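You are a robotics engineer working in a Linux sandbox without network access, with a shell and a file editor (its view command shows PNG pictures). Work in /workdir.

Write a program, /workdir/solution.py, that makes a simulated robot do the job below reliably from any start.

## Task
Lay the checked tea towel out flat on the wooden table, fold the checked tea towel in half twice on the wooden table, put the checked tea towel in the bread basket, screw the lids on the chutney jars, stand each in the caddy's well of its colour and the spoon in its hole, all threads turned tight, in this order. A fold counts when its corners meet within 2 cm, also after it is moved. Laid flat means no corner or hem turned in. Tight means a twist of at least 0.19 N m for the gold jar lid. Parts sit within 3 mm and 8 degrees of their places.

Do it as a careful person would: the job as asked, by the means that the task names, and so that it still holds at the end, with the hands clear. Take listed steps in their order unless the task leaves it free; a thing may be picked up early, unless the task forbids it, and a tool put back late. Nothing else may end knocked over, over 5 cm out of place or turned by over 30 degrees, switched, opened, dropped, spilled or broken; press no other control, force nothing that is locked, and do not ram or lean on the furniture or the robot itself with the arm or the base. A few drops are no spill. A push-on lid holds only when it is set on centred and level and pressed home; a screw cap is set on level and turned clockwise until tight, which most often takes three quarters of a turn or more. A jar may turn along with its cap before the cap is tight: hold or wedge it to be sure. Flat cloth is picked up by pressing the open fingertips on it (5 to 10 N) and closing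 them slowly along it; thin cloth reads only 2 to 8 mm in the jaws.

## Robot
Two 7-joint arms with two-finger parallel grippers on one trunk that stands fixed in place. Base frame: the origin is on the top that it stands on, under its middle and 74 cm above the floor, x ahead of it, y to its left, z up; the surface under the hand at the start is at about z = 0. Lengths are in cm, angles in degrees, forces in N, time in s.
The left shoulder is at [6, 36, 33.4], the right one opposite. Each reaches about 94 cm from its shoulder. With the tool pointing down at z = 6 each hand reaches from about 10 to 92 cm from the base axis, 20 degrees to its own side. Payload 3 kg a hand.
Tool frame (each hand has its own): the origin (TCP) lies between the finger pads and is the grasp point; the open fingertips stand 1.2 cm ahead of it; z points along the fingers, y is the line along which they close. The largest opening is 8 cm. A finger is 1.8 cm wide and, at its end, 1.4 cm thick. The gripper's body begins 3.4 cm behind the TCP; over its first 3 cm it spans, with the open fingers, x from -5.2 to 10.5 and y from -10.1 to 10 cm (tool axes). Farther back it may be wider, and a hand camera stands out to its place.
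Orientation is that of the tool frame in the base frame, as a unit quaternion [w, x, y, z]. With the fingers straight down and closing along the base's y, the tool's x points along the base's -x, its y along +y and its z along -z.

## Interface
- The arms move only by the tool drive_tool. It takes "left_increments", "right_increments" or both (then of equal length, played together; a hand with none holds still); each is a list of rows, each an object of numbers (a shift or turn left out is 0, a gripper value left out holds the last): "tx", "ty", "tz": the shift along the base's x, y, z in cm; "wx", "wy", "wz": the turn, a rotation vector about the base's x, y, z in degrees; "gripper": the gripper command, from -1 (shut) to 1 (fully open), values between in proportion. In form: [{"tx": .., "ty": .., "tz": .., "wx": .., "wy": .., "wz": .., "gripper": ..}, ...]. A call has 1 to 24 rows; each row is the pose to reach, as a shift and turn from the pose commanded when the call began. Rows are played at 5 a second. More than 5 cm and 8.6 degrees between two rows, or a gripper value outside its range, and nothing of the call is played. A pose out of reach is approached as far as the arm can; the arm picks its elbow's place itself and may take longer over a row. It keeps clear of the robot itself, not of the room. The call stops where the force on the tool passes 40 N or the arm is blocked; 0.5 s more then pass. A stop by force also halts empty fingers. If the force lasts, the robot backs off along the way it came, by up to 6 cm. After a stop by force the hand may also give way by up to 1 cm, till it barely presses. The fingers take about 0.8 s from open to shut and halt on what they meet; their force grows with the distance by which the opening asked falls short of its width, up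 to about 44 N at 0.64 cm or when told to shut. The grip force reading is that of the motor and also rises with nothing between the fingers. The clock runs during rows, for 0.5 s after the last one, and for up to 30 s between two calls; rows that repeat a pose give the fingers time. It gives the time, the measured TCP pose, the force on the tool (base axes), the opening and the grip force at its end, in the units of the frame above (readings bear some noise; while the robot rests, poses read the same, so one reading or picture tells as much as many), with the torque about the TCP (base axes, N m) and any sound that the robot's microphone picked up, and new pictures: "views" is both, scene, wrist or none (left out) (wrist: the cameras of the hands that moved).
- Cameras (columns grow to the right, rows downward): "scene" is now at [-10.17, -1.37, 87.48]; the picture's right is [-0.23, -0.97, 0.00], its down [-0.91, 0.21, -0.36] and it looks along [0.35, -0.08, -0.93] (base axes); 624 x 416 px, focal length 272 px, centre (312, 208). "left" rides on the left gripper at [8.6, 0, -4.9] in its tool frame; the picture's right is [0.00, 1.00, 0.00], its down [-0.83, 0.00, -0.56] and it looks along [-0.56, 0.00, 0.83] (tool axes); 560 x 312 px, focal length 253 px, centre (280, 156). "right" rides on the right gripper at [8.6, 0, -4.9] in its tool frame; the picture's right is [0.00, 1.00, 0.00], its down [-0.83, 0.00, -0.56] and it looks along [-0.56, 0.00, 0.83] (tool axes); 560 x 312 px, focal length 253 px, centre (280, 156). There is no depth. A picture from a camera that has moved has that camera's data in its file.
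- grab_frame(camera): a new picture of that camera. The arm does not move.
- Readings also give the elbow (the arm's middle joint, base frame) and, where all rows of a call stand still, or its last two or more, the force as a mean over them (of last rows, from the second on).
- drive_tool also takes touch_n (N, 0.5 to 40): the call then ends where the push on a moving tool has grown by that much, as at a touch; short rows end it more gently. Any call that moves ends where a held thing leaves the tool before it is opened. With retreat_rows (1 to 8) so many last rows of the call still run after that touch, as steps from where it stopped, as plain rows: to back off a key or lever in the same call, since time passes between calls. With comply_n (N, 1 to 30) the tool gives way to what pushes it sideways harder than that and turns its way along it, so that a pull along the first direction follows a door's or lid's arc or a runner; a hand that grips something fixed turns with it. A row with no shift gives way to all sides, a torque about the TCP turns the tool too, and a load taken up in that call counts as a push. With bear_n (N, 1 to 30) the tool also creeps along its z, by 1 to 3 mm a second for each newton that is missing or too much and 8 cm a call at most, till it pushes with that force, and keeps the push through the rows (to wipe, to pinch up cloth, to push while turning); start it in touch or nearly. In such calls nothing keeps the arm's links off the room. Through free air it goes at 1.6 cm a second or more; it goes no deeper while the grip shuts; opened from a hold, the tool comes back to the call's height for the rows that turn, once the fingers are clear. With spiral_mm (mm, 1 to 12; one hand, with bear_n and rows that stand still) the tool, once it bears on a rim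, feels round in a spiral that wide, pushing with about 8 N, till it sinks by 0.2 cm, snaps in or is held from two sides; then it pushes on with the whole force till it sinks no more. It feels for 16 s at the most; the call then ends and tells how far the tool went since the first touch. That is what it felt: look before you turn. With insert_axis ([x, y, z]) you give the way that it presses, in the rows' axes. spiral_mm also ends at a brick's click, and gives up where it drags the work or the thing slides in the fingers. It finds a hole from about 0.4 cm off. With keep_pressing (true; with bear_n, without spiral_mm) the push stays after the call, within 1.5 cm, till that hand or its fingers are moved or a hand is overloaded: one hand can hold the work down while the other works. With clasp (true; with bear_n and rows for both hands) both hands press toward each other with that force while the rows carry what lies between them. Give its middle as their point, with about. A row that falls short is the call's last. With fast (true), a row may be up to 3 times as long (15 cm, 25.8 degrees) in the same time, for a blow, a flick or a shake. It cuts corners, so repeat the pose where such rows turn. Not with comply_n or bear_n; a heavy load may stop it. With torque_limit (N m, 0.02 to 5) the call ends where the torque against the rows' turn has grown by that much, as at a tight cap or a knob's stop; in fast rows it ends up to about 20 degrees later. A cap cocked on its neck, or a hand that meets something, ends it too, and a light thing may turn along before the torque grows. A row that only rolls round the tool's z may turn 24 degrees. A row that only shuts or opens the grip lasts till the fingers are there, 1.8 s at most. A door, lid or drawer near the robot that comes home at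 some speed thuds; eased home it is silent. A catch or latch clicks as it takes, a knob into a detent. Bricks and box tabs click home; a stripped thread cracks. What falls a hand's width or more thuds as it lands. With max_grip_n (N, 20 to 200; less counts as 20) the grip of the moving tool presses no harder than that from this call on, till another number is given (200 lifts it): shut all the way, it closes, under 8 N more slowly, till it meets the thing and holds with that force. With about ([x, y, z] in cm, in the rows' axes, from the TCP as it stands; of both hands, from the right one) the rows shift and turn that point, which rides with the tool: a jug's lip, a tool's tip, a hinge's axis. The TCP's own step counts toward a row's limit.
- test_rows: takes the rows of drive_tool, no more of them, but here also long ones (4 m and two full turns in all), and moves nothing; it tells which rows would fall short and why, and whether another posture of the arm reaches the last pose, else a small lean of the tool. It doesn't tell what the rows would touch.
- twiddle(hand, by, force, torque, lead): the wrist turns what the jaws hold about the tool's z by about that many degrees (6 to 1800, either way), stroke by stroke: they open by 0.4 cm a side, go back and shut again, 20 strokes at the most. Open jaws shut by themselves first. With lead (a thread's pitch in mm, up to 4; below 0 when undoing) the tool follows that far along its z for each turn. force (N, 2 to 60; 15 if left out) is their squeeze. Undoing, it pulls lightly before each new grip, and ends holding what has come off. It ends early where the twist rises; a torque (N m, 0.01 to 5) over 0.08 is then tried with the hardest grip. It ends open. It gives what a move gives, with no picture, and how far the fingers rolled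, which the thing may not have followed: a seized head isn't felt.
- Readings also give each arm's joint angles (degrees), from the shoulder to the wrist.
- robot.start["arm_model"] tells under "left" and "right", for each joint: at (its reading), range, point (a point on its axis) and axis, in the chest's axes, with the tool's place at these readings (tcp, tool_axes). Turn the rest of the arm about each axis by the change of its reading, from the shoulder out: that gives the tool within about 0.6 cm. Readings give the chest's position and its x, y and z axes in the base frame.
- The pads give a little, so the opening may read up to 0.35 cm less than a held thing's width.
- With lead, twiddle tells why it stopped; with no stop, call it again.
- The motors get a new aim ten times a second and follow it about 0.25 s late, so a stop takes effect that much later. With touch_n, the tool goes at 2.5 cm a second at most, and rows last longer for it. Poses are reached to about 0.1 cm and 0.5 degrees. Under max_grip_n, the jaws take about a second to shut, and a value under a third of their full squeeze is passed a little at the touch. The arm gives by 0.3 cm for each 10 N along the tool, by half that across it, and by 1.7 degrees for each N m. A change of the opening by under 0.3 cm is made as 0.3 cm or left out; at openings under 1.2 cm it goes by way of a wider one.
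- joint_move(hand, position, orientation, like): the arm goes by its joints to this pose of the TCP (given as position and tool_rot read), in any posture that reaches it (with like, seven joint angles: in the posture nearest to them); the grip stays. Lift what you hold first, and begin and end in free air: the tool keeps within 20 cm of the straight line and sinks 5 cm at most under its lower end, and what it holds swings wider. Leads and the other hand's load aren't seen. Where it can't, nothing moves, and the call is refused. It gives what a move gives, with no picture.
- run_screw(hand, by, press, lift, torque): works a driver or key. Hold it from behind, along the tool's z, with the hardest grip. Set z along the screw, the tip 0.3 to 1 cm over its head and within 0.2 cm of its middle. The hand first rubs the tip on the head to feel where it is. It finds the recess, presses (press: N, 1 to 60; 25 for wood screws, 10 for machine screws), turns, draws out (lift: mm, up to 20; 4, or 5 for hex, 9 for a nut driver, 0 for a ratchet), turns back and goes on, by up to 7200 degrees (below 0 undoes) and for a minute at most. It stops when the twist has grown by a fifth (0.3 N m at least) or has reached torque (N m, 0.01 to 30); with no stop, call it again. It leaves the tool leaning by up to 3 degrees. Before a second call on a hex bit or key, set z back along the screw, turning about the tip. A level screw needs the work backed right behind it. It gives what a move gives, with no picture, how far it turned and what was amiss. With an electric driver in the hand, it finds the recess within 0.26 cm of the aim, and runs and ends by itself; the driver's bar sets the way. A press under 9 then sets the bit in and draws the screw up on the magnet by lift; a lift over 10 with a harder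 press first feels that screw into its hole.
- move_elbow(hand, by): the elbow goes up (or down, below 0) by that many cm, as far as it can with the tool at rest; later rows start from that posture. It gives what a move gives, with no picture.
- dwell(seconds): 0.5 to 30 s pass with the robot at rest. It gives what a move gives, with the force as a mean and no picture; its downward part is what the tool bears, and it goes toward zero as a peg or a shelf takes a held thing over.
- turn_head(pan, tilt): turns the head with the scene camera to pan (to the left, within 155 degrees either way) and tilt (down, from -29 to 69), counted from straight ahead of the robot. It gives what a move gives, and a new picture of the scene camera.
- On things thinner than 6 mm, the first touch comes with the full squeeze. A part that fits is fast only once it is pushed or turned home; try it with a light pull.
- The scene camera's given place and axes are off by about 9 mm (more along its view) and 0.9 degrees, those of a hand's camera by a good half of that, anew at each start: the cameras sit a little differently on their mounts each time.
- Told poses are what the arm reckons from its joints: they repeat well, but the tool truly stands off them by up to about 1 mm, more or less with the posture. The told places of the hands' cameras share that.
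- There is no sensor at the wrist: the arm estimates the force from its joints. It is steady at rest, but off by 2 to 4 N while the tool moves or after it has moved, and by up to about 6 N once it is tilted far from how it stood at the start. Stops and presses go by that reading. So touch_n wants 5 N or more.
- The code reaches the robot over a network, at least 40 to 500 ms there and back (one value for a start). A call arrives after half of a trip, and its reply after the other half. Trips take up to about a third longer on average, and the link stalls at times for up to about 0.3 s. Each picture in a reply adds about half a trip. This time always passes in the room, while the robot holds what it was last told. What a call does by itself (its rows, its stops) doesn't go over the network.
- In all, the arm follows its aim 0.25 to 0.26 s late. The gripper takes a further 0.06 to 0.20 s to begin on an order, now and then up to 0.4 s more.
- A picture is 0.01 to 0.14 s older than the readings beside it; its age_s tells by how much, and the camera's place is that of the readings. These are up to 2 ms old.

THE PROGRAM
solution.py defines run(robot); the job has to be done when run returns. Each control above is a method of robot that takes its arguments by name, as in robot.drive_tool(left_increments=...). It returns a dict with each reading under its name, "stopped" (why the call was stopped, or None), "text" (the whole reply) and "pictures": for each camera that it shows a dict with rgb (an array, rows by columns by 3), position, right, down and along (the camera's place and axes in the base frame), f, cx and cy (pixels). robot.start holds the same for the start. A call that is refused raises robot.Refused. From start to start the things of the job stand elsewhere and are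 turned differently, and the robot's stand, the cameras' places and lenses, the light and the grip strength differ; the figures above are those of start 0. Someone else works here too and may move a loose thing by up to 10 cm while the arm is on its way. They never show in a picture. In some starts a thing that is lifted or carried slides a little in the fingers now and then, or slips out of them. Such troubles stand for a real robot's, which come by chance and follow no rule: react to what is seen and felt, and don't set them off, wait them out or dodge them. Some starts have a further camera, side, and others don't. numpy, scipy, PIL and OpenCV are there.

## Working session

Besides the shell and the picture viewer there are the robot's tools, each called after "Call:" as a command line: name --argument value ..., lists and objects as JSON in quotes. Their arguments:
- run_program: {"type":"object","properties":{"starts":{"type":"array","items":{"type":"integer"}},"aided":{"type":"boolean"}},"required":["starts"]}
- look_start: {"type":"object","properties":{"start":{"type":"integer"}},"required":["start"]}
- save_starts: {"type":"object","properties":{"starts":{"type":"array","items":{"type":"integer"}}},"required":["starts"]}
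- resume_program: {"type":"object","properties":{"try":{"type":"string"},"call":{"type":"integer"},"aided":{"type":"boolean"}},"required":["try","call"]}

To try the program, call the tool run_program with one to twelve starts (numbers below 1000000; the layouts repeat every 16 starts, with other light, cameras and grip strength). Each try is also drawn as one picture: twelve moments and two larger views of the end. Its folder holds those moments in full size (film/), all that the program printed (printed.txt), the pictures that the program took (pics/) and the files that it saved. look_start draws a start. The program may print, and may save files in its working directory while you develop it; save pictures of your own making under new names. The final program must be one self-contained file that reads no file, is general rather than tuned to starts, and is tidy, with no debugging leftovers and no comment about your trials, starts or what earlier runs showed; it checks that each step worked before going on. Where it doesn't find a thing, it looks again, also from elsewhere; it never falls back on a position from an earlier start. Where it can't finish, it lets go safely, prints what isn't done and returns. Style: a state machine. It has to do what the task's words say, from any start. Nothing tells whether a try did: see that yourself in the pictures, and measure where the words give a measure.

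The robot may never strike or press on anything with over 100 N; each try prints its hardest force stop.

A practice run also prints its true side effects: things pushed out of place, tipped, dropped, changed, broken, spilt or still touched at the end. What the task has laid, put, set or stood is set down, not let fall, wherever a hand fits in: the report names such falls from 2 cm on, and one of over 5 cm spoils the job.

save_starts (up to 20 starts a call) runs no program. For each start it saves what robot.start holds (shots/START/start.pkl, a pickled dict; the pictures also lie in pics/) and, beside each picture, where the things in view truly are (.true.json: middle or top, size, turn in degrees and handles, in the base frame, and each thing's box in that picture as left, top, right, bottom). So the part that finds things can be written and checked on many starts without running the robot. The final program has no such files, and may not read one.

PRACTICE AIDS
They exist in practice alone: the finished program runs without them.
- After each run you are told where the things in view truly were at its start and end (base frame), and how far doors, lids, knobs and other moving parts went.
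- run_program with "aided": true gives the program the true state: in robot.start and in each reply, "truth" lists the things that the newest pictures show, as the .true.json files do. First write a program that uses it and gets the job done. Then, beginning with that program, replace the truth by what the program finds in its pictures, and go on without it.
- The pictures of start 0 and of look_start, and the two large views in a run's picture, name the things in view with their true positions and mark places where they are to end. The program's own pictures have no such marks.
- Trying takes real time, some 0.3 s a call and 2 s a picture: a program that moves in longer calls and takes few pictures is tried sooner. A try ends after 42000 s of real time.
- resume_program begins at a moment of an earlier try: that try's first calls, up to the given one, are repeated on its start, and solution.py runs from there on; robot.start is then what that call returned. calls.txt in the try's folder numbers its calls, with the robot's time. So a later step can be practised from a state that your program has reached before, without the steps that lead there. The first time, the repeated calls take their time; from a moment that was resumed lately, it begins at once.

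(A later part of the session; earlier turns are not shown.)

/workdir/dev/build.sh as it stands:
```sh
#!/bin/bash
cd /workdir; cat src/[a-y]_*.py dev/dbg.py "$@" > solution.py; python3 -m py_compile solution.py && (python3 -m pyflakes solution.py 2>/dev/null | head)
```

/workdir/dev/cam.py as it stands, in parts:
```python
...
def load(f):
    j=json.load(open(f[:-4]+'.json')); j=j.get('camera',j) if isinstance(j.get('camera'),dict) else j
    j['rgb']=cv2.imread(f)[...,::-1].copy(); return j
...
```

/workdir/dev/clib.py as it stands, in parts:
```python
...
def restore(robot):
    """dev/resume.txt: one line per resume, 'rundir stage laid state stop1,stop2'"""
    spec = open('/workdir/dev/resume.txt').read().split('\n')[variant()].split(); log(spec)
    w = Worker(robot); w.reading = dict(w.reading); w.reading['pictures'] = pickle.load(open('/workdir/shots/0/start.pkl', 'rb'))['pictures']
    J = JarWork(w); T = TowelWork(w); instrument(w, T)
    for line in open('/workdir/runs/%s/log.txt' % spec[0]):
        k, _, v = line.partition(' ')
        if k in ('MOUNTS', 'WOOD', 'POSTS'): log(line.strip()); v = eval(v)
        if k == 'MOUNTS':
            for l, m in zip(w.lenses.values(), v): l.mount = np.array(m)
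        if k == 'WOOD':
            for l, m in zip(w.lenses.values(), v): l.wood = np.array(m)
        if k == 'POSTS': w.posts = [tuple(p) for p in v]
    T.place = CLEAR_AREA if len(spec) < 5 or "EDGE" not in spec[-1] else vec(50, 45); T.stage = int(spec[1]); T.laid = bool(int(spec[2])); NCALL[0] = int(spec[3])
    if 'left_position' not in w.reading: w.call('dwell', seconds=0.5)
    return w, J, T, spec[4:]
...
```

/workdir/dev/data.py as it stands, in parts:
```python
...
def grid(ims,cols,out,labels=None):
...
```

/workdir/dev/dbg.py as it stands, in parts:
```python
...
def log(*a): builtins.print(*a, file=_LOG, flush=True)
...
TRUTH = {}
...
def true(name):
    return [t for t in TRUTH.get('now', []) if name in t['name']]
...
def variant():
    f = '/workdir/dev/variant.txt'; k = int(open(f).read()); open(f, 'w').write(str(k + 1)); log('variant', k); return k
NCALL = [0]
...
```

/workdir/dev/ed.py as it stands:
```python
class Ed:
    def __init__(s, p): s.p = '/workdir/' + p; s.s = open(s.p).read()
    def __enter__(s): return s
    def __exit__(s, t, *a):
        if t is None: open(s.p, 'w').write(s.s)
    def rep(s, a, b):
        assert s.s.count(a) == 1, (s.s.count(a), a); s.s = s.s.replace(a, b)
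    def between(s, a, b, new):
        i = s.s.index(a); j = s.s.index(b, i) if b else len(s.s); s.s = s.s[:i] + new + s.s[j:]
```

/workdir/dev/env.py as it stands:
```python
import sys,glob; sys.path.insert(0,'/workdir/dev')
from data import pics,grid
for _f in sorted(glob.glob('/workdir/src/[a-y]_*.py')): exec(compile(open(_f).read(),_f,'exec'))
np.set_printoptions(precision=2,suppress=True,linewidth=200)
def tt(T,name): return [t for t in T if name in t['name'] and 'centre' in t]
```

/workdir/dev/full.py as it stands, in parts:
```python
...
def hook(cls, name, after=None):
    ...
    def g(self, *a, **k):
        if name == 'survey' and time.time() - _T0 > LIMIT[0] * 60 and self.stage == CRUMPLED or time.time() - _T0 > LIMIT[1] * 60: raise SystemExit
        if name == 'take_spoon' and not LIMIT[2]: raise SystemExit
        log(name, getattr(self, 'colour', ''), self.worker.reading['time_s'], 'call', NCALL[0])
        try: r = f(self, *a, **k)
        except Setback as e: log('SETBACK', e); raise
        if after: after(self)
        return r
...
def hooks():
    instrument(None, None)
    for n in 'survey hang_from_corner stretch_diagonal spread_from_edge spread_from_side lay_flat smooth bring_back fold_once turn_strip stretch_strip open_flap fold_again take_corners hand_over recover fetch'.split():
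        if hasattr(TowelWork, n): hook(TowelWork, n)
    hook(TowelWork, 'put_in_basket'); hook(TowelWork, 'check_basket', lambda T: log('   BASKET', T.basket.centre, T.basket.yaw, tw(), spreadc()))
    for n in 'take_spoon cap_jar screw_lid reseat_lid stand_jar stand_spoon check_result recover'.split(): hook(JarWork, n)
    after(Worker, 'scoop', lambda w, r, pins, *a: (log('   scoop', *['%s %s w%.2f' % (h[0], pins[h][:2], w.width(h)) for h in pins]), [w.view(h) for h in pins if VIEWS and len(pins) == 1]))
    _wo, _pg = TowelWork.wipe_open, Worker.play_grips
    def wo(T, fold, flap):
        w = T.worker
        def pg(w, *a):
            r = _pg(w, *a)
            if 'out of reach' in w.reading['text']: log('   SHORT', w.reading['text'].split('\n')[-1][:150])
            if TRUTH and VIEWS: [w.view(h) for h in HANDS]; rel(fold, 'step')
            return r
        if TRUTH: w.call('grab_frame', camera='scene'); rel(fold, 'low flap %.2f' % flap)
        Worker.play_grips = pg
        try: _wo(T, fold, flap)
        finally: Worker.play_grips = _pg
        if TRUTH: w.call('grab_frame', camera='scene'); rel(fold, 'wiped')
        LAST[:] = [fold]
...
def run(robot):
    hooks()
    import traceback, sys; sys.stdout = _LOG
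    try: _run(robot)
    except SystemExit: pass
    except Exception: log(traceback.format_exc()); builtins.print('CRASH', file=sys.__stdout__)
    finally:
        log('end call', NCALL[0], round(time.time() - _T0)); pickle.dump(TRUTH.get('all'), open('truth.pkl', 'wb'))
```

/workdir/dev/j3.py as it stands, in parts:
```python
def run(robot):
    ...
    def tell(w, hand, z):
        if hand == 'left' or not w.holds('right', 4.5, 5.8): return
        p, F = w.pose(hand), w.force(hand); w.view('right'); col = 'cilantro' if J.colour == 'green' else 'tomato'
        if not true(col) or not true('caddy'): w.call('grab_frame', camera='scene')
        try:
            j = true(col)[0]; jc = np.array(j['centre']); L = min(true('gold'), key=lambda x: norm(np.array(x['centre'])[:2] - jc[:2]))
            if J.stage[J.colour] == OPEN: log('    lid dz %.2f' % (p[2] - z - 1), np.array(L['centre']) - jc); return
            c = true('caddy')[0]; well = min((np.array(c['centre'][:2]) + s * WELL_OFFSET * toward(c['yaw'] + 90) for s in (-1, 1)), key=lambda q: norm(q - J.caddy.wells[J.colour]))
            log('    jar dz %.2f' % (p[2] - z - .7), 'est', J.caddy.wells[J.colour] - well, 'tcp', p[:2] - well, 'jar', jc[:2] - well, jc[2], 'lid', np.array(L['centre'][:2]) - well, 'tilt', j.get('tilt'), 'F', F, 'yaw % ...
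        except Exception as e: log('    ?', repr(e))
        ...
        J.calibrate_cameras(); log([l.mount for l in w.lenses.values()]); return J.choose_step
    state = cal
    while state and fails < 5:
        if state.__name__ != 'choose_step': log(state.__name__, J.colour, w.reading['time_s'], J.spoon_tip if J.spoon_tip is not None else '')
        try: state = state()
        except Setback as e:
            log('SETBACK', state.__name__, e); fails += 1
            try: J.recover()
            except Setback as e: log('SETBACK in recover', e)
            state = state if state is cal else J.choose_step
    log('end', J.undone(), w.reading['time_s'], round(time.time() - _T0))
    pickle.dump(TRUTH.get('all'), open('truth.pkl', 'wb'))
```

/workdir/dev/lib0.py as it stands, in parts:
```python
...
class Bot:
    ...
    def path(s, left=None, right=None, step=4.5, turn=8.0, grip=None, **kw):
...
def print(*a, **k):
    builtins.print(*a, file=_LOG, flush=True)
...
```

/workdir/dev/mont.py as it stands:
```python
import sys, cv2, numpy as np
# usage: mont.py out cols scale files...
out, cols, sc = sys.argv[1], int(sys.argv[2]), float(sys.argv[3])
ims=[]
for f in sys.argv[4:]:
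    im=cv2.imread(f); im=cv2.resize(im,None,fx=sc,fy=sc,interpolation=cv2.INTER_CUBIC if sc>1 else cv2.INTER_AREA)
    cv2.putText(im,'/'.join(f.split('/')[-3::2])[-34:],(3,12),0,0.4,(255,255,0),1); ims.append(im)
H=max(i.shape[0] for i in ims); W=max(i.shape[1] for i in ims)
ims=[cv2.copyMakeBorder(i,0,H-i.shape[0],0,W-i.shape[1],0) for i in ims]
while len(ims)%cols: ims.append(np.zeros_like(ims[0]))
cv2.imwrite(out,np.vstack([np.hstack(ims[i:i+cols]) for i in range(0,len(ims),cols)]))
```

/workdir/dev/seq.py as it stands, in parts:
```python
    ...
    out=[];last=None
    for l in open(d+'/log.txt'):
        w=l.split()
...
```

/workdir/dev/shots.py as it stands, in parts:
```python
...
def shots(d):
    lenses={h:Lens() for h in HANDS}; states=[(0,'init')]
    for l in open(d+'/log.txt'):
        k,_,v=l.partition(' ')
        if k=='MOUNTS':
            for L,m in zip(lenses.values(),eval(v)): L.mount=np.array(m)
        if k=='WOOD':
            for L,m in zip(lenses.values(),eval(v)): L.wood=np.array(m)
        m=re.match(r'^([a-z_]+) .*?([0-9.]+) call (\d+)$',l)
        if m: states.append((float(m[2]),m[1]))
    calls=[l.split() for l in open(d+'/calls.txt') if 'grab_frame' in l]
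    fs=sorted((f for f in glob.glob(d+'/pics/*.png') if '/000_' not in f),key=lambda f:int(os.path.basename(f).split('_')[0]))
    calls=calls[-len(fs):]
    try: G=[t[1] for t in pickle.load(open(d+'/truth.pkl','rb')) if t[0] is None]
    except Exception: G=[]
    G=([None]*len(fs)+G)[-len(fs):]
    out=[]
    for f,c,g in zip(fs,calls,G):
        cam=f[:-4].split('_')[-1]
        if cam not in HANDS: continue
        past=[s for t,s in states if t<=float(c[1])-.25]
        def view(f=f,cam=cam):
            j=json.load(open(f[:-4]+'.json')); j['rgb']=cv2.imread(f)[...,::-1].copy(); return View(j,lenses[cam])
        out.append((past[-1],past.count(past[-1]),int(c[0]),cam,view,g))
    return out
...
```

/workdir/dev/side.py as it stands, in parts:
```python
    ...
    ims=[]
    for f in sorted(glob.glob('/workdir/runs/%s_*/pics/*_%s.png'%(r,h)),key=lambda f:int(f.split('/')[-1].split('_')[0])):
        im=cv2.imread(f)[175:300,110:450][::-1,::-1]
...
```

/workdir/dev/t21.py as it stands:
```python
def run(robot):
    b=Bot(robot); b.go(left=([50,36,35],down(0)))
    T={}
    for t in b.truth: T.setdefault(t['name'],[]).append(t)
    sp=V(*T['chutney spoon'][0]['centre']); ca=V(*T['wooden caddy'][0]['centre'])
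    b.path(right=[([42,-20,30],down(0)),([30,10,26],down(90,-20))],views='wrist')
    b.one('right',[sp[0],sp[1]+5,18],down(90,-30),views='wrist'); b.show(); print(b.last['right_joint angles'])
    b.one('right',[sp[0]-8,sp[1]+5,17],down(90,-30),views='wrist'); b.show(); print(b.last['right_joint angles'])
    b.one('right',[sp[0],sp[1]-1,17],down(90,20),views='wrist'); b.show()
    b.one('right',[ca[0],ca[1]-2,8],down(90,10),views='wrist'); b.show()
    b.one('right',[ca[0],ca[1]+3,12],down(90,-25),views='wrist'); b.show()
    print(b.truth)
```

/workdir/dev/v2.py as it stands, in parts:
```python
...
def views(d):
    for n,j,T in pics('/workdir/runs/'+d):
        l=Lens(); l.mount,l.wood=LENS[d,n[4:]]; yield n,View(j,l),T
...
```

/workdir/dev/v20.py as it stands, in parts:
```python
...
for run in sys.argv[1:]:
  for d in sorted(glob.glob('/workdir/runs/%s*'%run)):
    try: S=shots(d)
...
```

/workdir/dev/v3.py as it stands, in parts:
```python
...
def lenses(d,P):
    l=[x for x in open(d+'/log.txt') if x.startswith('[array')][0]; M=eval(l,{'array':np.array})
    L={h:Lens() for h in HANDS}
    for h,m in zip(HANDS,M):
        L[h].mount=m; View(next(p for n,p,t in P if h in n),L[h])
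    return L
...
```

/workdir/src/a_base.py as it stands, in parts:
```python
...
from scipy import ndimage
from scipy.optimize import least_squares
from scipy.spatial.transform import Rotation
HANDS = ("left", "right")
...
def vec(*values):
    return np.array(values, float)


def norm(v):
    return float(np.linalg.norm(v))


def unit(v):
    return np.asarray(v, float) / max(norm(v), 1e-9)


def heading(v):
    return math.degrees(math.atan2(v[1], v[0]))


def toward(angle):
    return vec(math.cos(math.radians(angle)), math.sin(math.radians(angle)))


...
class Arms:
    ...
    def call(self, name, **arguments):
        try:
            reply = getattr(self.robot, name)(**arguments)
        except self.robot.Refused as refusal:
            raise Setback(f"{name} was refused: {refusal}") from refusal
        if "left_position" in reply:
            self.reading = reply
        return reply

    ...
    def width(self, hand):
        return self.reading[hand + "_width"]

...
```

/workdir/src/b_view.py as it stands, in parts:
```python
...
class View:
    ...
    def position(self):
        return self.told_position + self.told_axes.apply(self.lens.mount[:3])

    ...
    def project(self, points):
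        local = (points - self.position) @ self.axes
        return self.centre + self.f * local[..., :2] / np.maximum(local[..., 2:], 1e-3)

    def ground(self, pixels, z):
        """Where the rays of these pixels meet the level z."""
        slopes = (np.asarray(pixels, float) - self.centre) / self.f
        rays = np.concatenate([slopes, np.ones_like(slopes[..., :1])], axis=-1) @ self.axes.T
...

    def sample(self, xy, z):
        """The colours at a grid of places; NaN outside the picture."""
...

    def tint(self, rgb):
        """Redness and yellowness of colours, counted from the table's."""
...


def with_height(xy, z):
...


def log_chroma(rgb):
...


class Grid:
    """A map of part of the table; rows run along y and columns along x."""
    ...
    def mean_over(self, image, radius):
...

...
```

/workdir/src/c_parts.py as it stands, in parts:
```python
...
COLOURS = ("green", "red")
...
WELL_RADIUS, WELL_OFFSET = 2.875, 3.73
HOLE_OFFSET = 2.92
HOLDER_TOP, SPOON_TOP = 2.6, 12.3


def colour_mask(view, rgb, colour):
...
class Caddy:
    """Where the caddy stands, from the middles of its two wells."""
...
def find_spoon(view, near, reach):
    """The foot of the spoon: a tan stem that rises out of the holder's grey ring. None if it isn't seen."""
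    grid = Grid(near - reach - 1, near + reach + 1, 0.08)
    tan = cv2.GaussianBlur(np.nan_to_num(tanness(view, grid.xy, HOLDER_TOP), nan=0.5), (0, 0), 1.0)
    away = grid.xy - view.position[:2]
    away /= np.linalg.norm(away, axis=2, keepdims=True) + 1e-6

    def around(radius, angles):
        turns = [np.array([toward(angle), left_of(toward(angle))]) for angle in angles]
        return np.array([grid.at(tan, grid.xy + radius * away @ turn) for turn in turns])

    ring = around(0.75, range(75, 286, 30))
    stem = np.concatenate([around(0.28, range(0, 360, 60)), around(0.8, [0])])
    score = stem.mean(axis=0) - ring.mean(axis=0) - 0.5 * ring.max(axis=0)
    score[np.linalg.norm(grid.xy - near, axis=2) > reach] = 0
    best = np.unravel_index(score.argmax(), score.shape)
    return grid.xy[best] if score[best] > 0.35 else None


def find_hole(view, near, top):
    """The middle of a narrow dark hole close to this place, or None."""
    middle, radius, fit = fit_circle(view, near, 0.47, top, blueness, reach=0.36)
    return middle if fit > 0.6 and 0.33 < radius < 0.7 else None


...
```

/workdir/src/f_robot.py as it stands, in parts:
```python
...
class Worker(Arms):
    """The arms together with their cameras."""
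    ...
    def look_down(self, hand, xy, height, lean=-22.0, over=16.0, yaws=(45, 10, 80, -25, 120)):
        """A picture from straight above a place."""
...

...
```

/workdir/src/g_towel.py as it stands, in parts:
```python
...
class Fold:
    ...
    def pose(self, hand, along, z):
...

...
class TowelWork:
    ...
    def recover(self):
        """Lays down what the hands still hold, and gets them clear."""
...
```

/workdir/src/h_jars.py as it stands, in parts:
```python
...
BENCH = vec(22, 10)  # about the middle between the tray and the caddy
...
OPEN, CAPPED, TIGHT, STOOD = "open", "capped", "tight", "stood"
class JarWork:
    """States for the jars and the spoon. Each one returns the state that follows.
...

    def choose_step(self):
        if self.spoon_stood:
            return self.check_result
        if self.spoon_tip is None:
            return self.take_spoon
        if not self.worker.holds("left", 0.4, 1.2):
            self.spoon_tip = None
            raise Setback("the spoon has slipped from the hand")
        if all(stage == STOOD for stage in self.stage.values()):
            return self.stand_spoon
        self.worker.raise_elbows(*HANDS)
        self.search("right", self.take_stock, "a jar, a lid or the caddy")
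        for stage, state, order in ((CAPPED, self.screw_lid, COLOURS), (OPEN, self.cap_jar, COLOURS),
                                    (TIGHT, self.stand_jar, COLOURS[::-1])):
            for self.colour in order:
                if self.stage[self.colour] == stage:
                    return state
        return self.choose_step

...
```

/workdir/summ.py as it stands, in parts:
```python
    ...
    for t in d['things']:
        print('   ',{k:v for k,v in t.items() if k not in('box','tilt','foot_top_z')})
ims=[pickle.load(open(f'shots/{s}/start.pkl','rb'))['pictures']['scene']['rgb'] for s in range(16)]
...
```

```bash
cd /workdir; cat > dev/slib.py <<'EOF'
import glob
from numpy import array
def jrestore(robot):
    """resume.txt: 'rundir stood expr'"""
    spec = open('/workdir/dev/resume.txt').read().split('\n')[variant()].split(); log(spec)
    d = '/workdir/runs/' + spec[0]; w = Worker(robot); J = JarWork(w)
    line = next(l for l in open(d + '/log.txt') if l.startswith(('[array', 'MOUNTS')))
    for h, m in zip(HANDS, eval(line.replace('MOUNTS', ''))):
        w.lenses[h].mount = np.array(m); f = sorted(glob.glob(d + '/pics/*_%s.png' % h))[1]
        w.lenses[h].wood = np.median(log_chroma(np.float32(cv2.imread(f)[..., ::-1])).reshape(-1, 2), axis=0)
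    log('MOUNTS', [l.mount.tolist() for l in w.lenses.values()]); log('WOOD', [l.wood.tolist() for l in w.lenses.values()])
    T = [x for _, L in pickle.load(open(d + '/truth.pkl', 'rb')) for x in L if 'centre' in x]
    first = lambda n: next(x for x in T if n in x['name'])
    c = first('caddy'); al = toward(c['yaw'] + 90); g, r = (np.array(first(n)['centre'][:2]) for n in ('cilantro', 'tomato'))
    J.caddy = Caddy(np.array(c['centre'][:2]) - WELL_OFFSET * al, np.array(c['centre'][:2]) + WELL_OFFSET * al)
    J.jars = {'green': g, 'red': r}; J.holder = np.array(first('chutney spoon')['centre'][:2])
    if int(spec[1]): J.stage = dict.fromkeys(COLOURS, STOOD); J.jars = dict(J.caddy.wells)
    if 'left_position' not in w.reading: w.call('dwell', seconds=0.5)
    return w, J, spec[2:]
def sp(w, tag, cam='left'):
    w.call('grab_frame', camera=cam); t = true('chutney spoon'); log('  ', tag, t and [t[0].get(k) for k in ('centre', 'yaw', 'tilt', 'foot_top_z')], 'tcp', w.pose('left'), 'w', w.width('left'), 'call', NCALL[0])
def jgo(J, n, state='choose_step'):
    state = getattr(J, state)
    for _ in range(n):
        log(state.__name__, J.worker.reading['time_s'], 'call', NCALL[0])
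        try: state = state()
        except Setback as e:
            log('SETBACK', e); state = J.choose_step
            try: J.recover()
            except Setback as e: log('SETBACK in recover', e)
        sp(J.worker, '', 'scene')
        if state is None: break
def run(robot):
    w, J, spec = jrestore(robot)
    import traceback
    try: exec(' '.join(spec), dict(globals(), w=w, J=J))
    except Setback as e: log('SETBACK', e)
    except Exception: log(traceback.format_exc())
    log('end call', NCALL[0]); pickle.dump(TRUTH.get('all'), open('truth.pkl', 'wb'))
def looks(w, places):
    for xy, h, yaw in places:
        try: w.look_down('left', vec(*xy), h, -26, yaws=(yaw, 45, 10)); log('look', xy, h, w.reading['time_s'], 'call', NCALL[0])
        except Setback as e: log(e)
EOF
echo "181_start44 0 w.grip('left',3); looks(w,[((55,35),40,45),((55,35),30,10),((65,42),24,45),((65,42),20,0),((62,40),16,90),((25,12),36,45)])
181_start39 1 w.grip('left',3); looks(w,[((50,28),40,45),((35,15),36,10),((43,18),24,45),((43,18),20,0),((43,18),16,90),((25,12),36,45)])" > dev/resume.txt; echo 0 > dev/variant.txt; dev/build.sh dev/slib.py
```

```text
(no output)
```

Call:
resume_program --try "181_start44" --call 65 --aided true

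```text
start 44: the program ran to its end; ended at 93 s after 21 calls; force stops 0; side effects: none; picture: runs/182_start44/film.png
truly, at the start (base frame, cm): checked tea towel middle [22.6, -24.2, 1.8], its own corners [[19.6, -16.6, 0.1], [14.1, -22.2, 2.0], [29.0, -35.4, 0.3], [36.9, -20.6, 0.1]], 31% lying open; wooden table top [36.9, -26.2, 0.0], turned -90.0 degrees; wooden caddy middle [22.7, 3.1, 1.2], turned -76.0 degrees; cilantro chutney jar middle [31.1, 17.5, 3.0], turned -90.0 degrees; tomato chutney jar middle [23.3, 17.5, 3.0], turned -90.0 degrees; chutney spoon middle [19.4, 14.3, 6.3], turned -90.0 degrees; gold jar lid middle [15.5, 17.5, 1.1], turned -90.0 degrees; gold jar lid middle [7.7, 17.5, 1.1], turned -90.0 degrees; bread basket middle [22.8, -56.3, 2.0], turned -83.0 degrees; leaflet middle [65.8, -21.2, 13.3], turned -92.0 degrees
truly, at the end (base frame, cm): checked tea towel middle [22.6, -24.2, 1.8], its own corners [[19.6, -16.6, 0.1], [14.1, -22.2, 2.0], [29.0, -35.4, 0.3], [36.9, -20.6, 0.1]], 31% lying open; wooden table top [36.9, -26.2, 0.0], turned -90.0 degrees; wooden caddy middle [22.7, 3.1, 1.2], turned -76.0 degrees; cilantro chutney jar middle [31.1, 17.5, 3.0], turned -90.0 degrees; tomato chutney jar middle [23.3, 17.5, 3.0], turned -90.0 degrees; chutney spoon middle [65.5, 41.8, 0.4], turned -86.0 degrees; gold jar lid middle [15.5, 17.5, 1.1], turned -90.0 degrees; gold jar lid middle [7.7, 17.5, 1.1], turned -90.0 degrees; narrow dish middle [19.4, 17.5, 1.3], turned -90.0 degrees; bread basket middle [22.8, -56.3, 2.0], turned -83.0 degrees
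```

Call:
resume_program --try "181_start39" --call 251 --aided true

```text
start 39: the program ran to its end; ended at 350 s after 19 calls; force stops 0; side effects: none; picture: runs/183_start39/film.png
truly, at the start (base frame, cm): checked tea towel middle [22.6, -24.2, 1.8], its own corners [[19.6, -16.6, 0.1], [14.1, -22.2, 2.0], [29.0, -35.4, 0.3], [36.9, -20.6, 0.1]], 31% lying open; wooden table top [36.9, -26.2, 0.0], turned -90.0 degrees; wooden caddy middle [18.1, 4.0, 1.2], turned -104.0 degrees; cilantro chutney jar middle [30.9, 20.2, 3.0], turned -84.0 degrees; tomato chutney jar middle [23.2, 19.4, 3.0], turned -84.0 degrees; chutney spoon middle [19.6, 15.8, 6.3], turned -84.0 degrees; gold jar lid middle [15.4, 18.5, 1.1], turned -84.0 degrees; gold jar lid middle [7.7, 17.6, 1.1], turned -84.0 degrees; leaflet middle [64.2, -19.4, 13.3], turned -94.0 degrees; bread basket middle [18.5, -58.3, 2.0], turned -86.0 degrees
truly, at the end (base frame, cm): checked tea towel middle [22.6, -24.2, 1.8], its own corners [[19.6, -16.6, 0.1], [14.1, -22.2, 2.0], [29.0, -35.4, 0.3], [36.9, -20.6, 0.1]], 31% lying open; wooden table top [36.9, -26.2, 0.0], turned -90.0 degrees; wooden caddy middle [18.1, 4.1, 1.2], turned -104.0 degrees; cilantro chutney jar middle [14.5, 5.0, 3.2], turned 54.0 degrees; tomato chutney jar middle [21.7, 3.3, 3.2], turned 52.0 degrees; chutney spoon middle [42.8, 17.9, 0.4], turned -13.0 degrees; gold jar lid middle [14.5, 5.0, 5.5], turned 4.0 degrees; gold jar lid middle [21.7, 3.3, 5.5], turned 35.0 degrees; narrow dish middle [19.4, 19.1, 1.3], turned -83.0 degrees; bread basket middle [18.5, -58.3, 2.0], turned -86.0 degrees
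```

```bash
cd /workdir; python3 dev/mont.py /tmp/m.png 3 1.0 $(ls runs/182_start44/pics/*left.png | grep -v 000_ | sed -n '1p;3p;5p') $(ls runs/183_start39/pics/*left.png | grep -v 000_| sed -n '1p;2p;5p') runs/181_start39/pics/068_left.png runs/181_start39/pics/075_left.png runs/181_start39/pics/064_left.png
```

```text
(no output)
```

View /tmp/m.png

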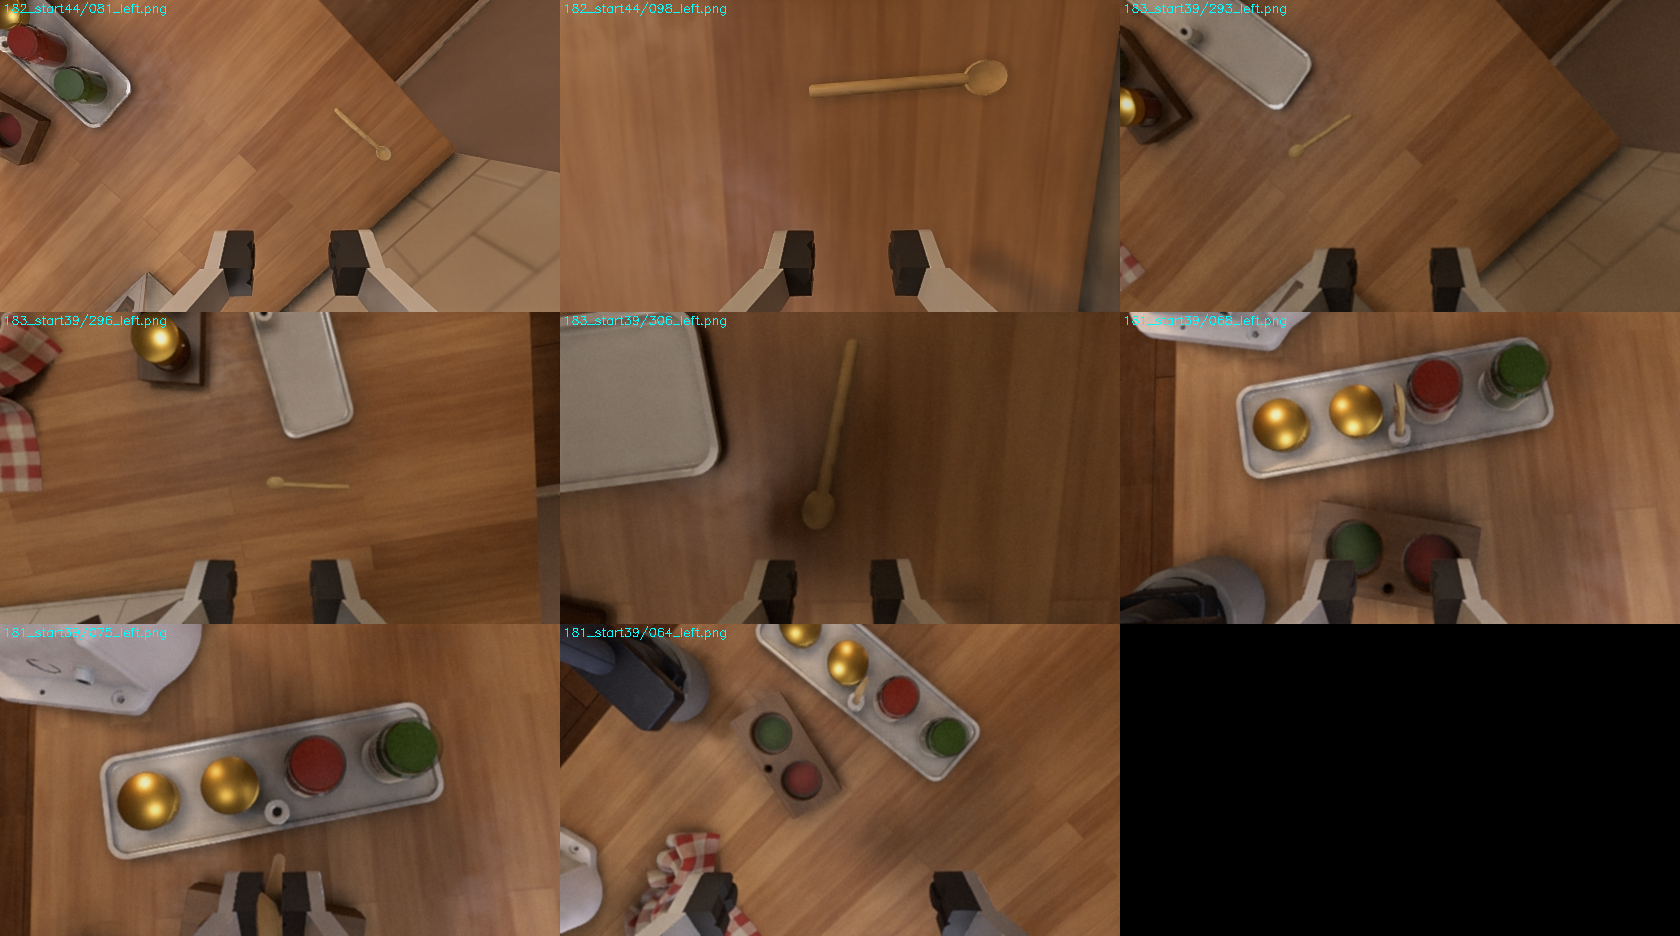

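```bash
cd /workdir/dev; cat > v21.py <<'EOF'
from shots import *
ims=[]
for d in ('182_start44','183_start39'):
    for s in shots('/workdir/runs/'+d):
        v=s[4](); r,y=v.tint(cv2.GaussianBlur(v.rgb,(0,0),.8))
        t=tt(s[5],'chutney spoon')
        if t:
            c=np.array(t[0]['centre']); col=v.sample(c[None,None,:2],.5); print(d,s[2],c,t[0]['yaw'],np.ravel(v.tint(col)))
        ims.append(np.dstack([np.clip(128+r*400,0,255),np.clip(128+y*400,0,255),np.clip(128+y*400,0,255)]))
grid(ims,3,'/tmp/m.png',['']*len(ims))
EOF
python3 v21.py
```

```text
182_start44 69 [65.5 41.8  0.4] -86.0 [-0.12  0.01]
182_start44 72 [65.5 41.8  0.4] -86.0 [-0.07  0.08]
182_start44 83 [65.5 41.8  0.4] -86.0 [-0.02  0.17]
182_start44 86 [65.5 41.8  0.4] -86.0 [nan nan]
183_start39 255 [42.8 17.9  0.4] -13.0 [-0.12  0.04]
183_start39 258 [42.8 17.9  0.4] -13.0 [-0.1   0.08]
183_start39 261 [42.8 17.9  0.4] -13.0 [-0.11  0.1 ]
183_start39 264 [42.8 17.9  0.4] -13.0 [-0.12  0.07]
183_start39 267 [42.8 17.9  0.4] -13.0 [-0.05  0.21]
183_start39 270 [42.8 17.9  0.4] -13.0 [-0.07  0.11]
```

View /tmp/m.png

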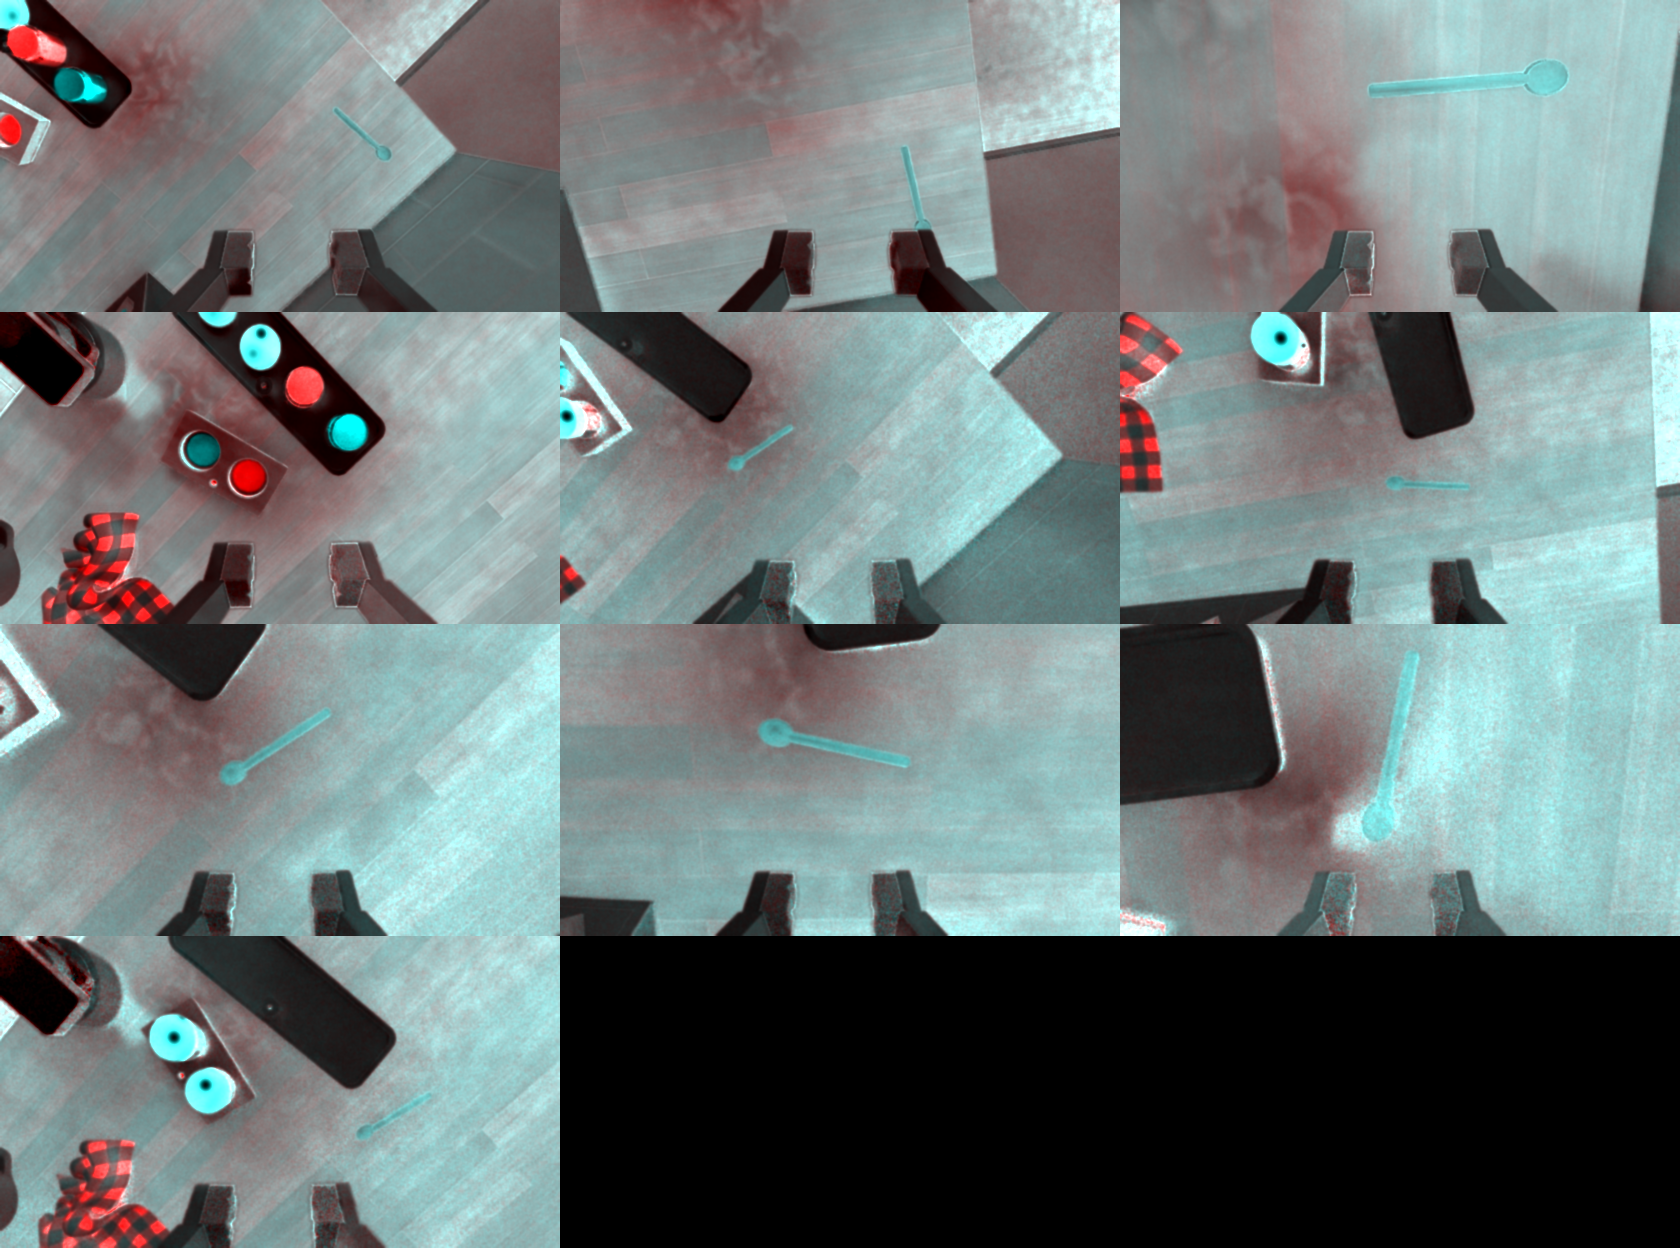

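```bash
cd /workdir; cat > /tmp/e.py <<'EOF'
import sys; sys.path.insert(0,'/workdir/dev')
from ed import Ed
with Ed('src/a_base.py') as e:
    e.rep('import least_squares','import least_squares, minimize')
with Ed('src/c_parts.py') as e:
    e.rep('''HOLDER_TOP, SPOON_TOP = 2.6, 12.3
''','''HOLDER_TOP, SPOON_TOP = 2.6, 12.3
BOWL_AT, STEM_RADIUS = 10.6, 0.4  # how far the middle of the spoon's bowl is from the tip of its stem
''')
    e.rep('''def find_hole(view, near, top):''','''def spoon_outline(margin):
    """Points this far outside the spoon's outline, along it from its tip and across it."""
    stem = [(along, side * (STEM_RADIUS + margin)) for along in np.arange(0.5, 8.6, 0.8) for side in (-1, 1)]
    bowl = [vec(BOWL_AT, 0) + (vec(1.3, 1.05) + margin) * toward(angle) for angle in range(-120, 121, 20)]
    return np.array(stem + bowl + [(-margin, across) for across in (-0.2, -0.1, 0.1, 0.2)])


def spoon_likeness(view, tips, bowls, margin):
    """How well the view shows a spoon from each of these tips toward its bowl: yellower within the outline than round it."""
    along = (bowls - tips) / np.linalg.norm(bowls - tips, axis=1, keepdims=True)
    axes = np.stack([along, np.cross([0, 0, 1], along)], axis=1)
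    inside, outside = (spoon_colour(view, points[..., :2], points[..., 2])
                       for points in (tips[:, None] + spoon_outline(side * margin) @ axes for side in (-1, 1)))
    return (inside - outside).mean(axis=1)


def spoon_colour(view, xy, z):
    red, yellow = view.tint(view.sample(xy, z))
    return np.clip(np.nan_to_num(np.minimum(0.35 * yellow - red, 0.7 * (yellow - red))) / 0.12, 0, 1)


def find_fallen_spoon(view, reach=26.0):
    """The tip and the bowl of a spoon that lies about level below the camera, or None."""
    best = (0.4, None)
    for level in (0.6, 3.0, 6.0):
        grid = Grid(view.position[:2] - reach, view.position[:2] + reach, 0.25)
        cover = grid.mean_over(spoon_colour(view, grid.xy, level), 0.8)
        spot = (cover - grid.mean_over(cover, 2.0)).ravel()
        bowls = with_height(grid.xy.reshape(-1, 2)[np.argsort(-spot)[:1500]], level)
        for yaw in range(0, 360, 2):
            tips = bowls - BOWL_AT * with_height(toward(yaw), 0)
            fits = spoon_likeness(view, tips, bowls, 0.35)
            best = max(best, (fits.max(), np.array([tips[fits.argmax()], bowls[fits.argmax()]])), key=lambda trial: trial[0])
    return best[1]


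def measure_spoon(views):
    """The tip and the bowl of a lying spoon, from a view on either side of it; or None."""
    first, ends = views[0], find_fallen_spoon(views[0], 16.0)
    if ends is None:
        return None

    def likeness(trials, margin):
        return sum(spoon_likeness(view, trials[:, 0], trials[:, 1], margin) for view in views) / len(views)

    rays = [[with_height(first.ground(first.project(end), z), z) for z in np.arange(0, 7, 0.2)] for end in ends]
    trials = np.array(list(itertools.product(*rays)))
    guess = trials[likeness(trials, 0.35).argmax()].ravel()
    fit = minimize(lambda ends: -sum(likeness(ends.reshape(1, 2, 3), margin)[0] for margin in (0.08, 0.2, 0.35)) / 3, guess,
                   method="Nelder-Mead", options={"initial_simplex": guess + 0.3 * np.eye(7, 6)})
    return fit.x.reshape(2, 3) if -fit.fun > 0.35 else None


def find_hole(view, near, top):''')
EOF
python3 /tmp/e.py; cd dev; cat > v21.py <<'EOF'
from shots import *
import time
for d in ('182_start44','183_start39'):
    S=shots('/workdir/runs/'+d)
    for s in S:
        v=s[4](); t=tt(s[5],'chutney spoon'); t0=time.time(); e=find_fallen_spoon(v)
        print(d,s[2],t and (t[0]['centre'],t[0]['yaw']), e is not None and (e[0]+5.95*unit(e[1]-e[0]), round(heading(e[1]-e[0])), spoon_likeness(v,e[:1],e[1:],.35)), round(time.time()-t0,1))
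e=measure_spoon([S[2][4](),S[1][4]()]); print(e,e[0]+5.95*unit(e[1]-e[0]),heading(e[1]-e[0]))
e=measure_spoon([S[3][4](),S[0][4]()]); print(e,e[0]+5.95*unit(e[1]-e[0]),heading(e[1]-e[0]))
import c_parts_dummy
EOF
sed -i '$d' v21.py; python3 v21.py
cat > v22.py <<'EOF'
from shots import *
import inspect
src=open('/workdir/src/c_parts.py').read().replace('best = (0.4, None)','best = (0.0, None)').replace('return grid.xy[best] if score[best] > 0.35 else None','return grid.xy[best].round(), round(float(score[best]),2)')
import env; exec(src,env.__dict__)
for d in sorted(glob.glob('/workdir/runs/176_start*'))+['/workdir/runs/182_start44','/workdir/runs/183_start39']:
    S=[s for s in shots(d) if s[3]=='left' and s[0] in('take_spoon','stand_spoon','check_result')] if '176' in d else shots(d)[-1:]
    out=[]
    for s in S:
        v=s[4](); e=env.find_fallen_spoon(v); out.append('%s %.2f %s'%(s[0][:2],spoon_likeness(v,e[:1],e[1:],.35)[0],env.find_spoon(v,BENCH,22)[1]))
    print(d[-7:],' | '.join(out))
EOF
python3 v22.py
```

```text
182_start44 69 ([65.5, 41.8, 0.4], -86.0) (array([65.69, 42.1 ,  0.6 ]), 4, array([0.89])) 7.4
182_start44 72 ([65.5, 41.8, 0.4], -86.0) (array([65.42, 42.11,  0.6 ]), 4, array([0.75])) 7.0
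182_start44 83 ([65.5, 41.8, 0.4], -86.0) (array([65.64, 41.91,  0.6 ]), 4, array([0.74])) 7.6
182_start44 86 ([65.5, 41.8, 0.4], -86.0) (array([ 6.66, 13.62,  3.  ]), 38, array([0.41])) 6.2
183_start39 255 ([42.8, 17.9, 0.4], -13.0) (array([42.89, 17.96,  0.6 ]), -102, array([0.9])) 6.4
183_start39 258 ([42.8, 17.9, 0.4], -13.0) (array([42.82, 18.09,  0.6 ]), -104, array([0.89])) 6.2
183_start39 261 ([42.8, 17.9, 0.4], -13.0) (array([42.63, 17.91,  0.6 ]), -102, array([0.94])) 7.1
183_start39 264 ([42.8, 17.9, 0.4], -13.0) (array([42.86, 18.03,  0.6 ]), -102, array([0.96])) 7.0
183_start39 267 ([42.8, 17.9, 0.4], -13.0) (array([42.69, 17.88,  0.6 ]), -102, array([0.76])) 7.4
183_start39 270 ([42.8, 17.9, 0.4], -13.0) (array([42.83, 18.11,  0.6 ]), -102, array([0.76])) 6.5
[[43.96 23.69  1.2 ]
 [41.76 13.4   0.6 ]] [42.72 17.89  0.86] -102.10492589316286
[[44.08 23.77  1.09]
 [41.88 13.68  1.02]] [42.82 17.95  1.05] -102.30379480082713
start43 ta 0.39 0.82 | ta 0.41 0.8 | ta 0.38 0.69 | ta 0.38 0.24 | st 0.42 0.16 | st 0.39 0.13 | ch 0.43 0.56 | ch 0.44 0.21
start44 ta 0.46 0.89 | ta 0.45 0.88 | ta 0.41 0.62 | ta 0.42 0.22 | st 0.42 0.15 | st 0.40 0.15 | ch 0.44 0.34 | ch 0.43 0.09
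start45 
start46 ta 0.41 0.81 | ta 0.40 0.81 | ta 0.38 0.64 | ta 0.39 0.15 | st 0.39 0.15 | st 0.40 0.24 | ch 0.43 0.08 | ch 0.43 0.24
start47 ta 0.43 0.77 | ta 0.45 0.79 | ta 0.40 0.72 | ta 0.40 0.27 | st 0.42 0.22 | st 0.42 0.45 | ch 0.41 0.68 | ch 0.47 0.26
start48 
start49 ta 0.32 0.83 | ta 0.31 0.79 | ta 0.37 0.62 | ta 0.39 0.17 | st 0.40 0.14 | st 0.41 0.08 | ch 0.43 0.21 | ch 0.44 0.0
start50 
start51 ta 0.47 0.89 | ta 0.47 0.88 | ta 0.41 0.68 | ta 0.42 0.27 | st 0.39 0.23 | st 0.42 0.13 | ch 0.45 0.26 | ch 0.41 0.28
start52 ta 0.35 0.83 | ta 0.35 0.81 | ta 0.44 0.84 | ta 0.39 0.45 | st 0.41 0.25 | st 0.49 0.12 | ch 0.43 0.37 | ch 0.48 0.17
start44 lo 0.41 0.26
start39 lo 0.76 0.36
```

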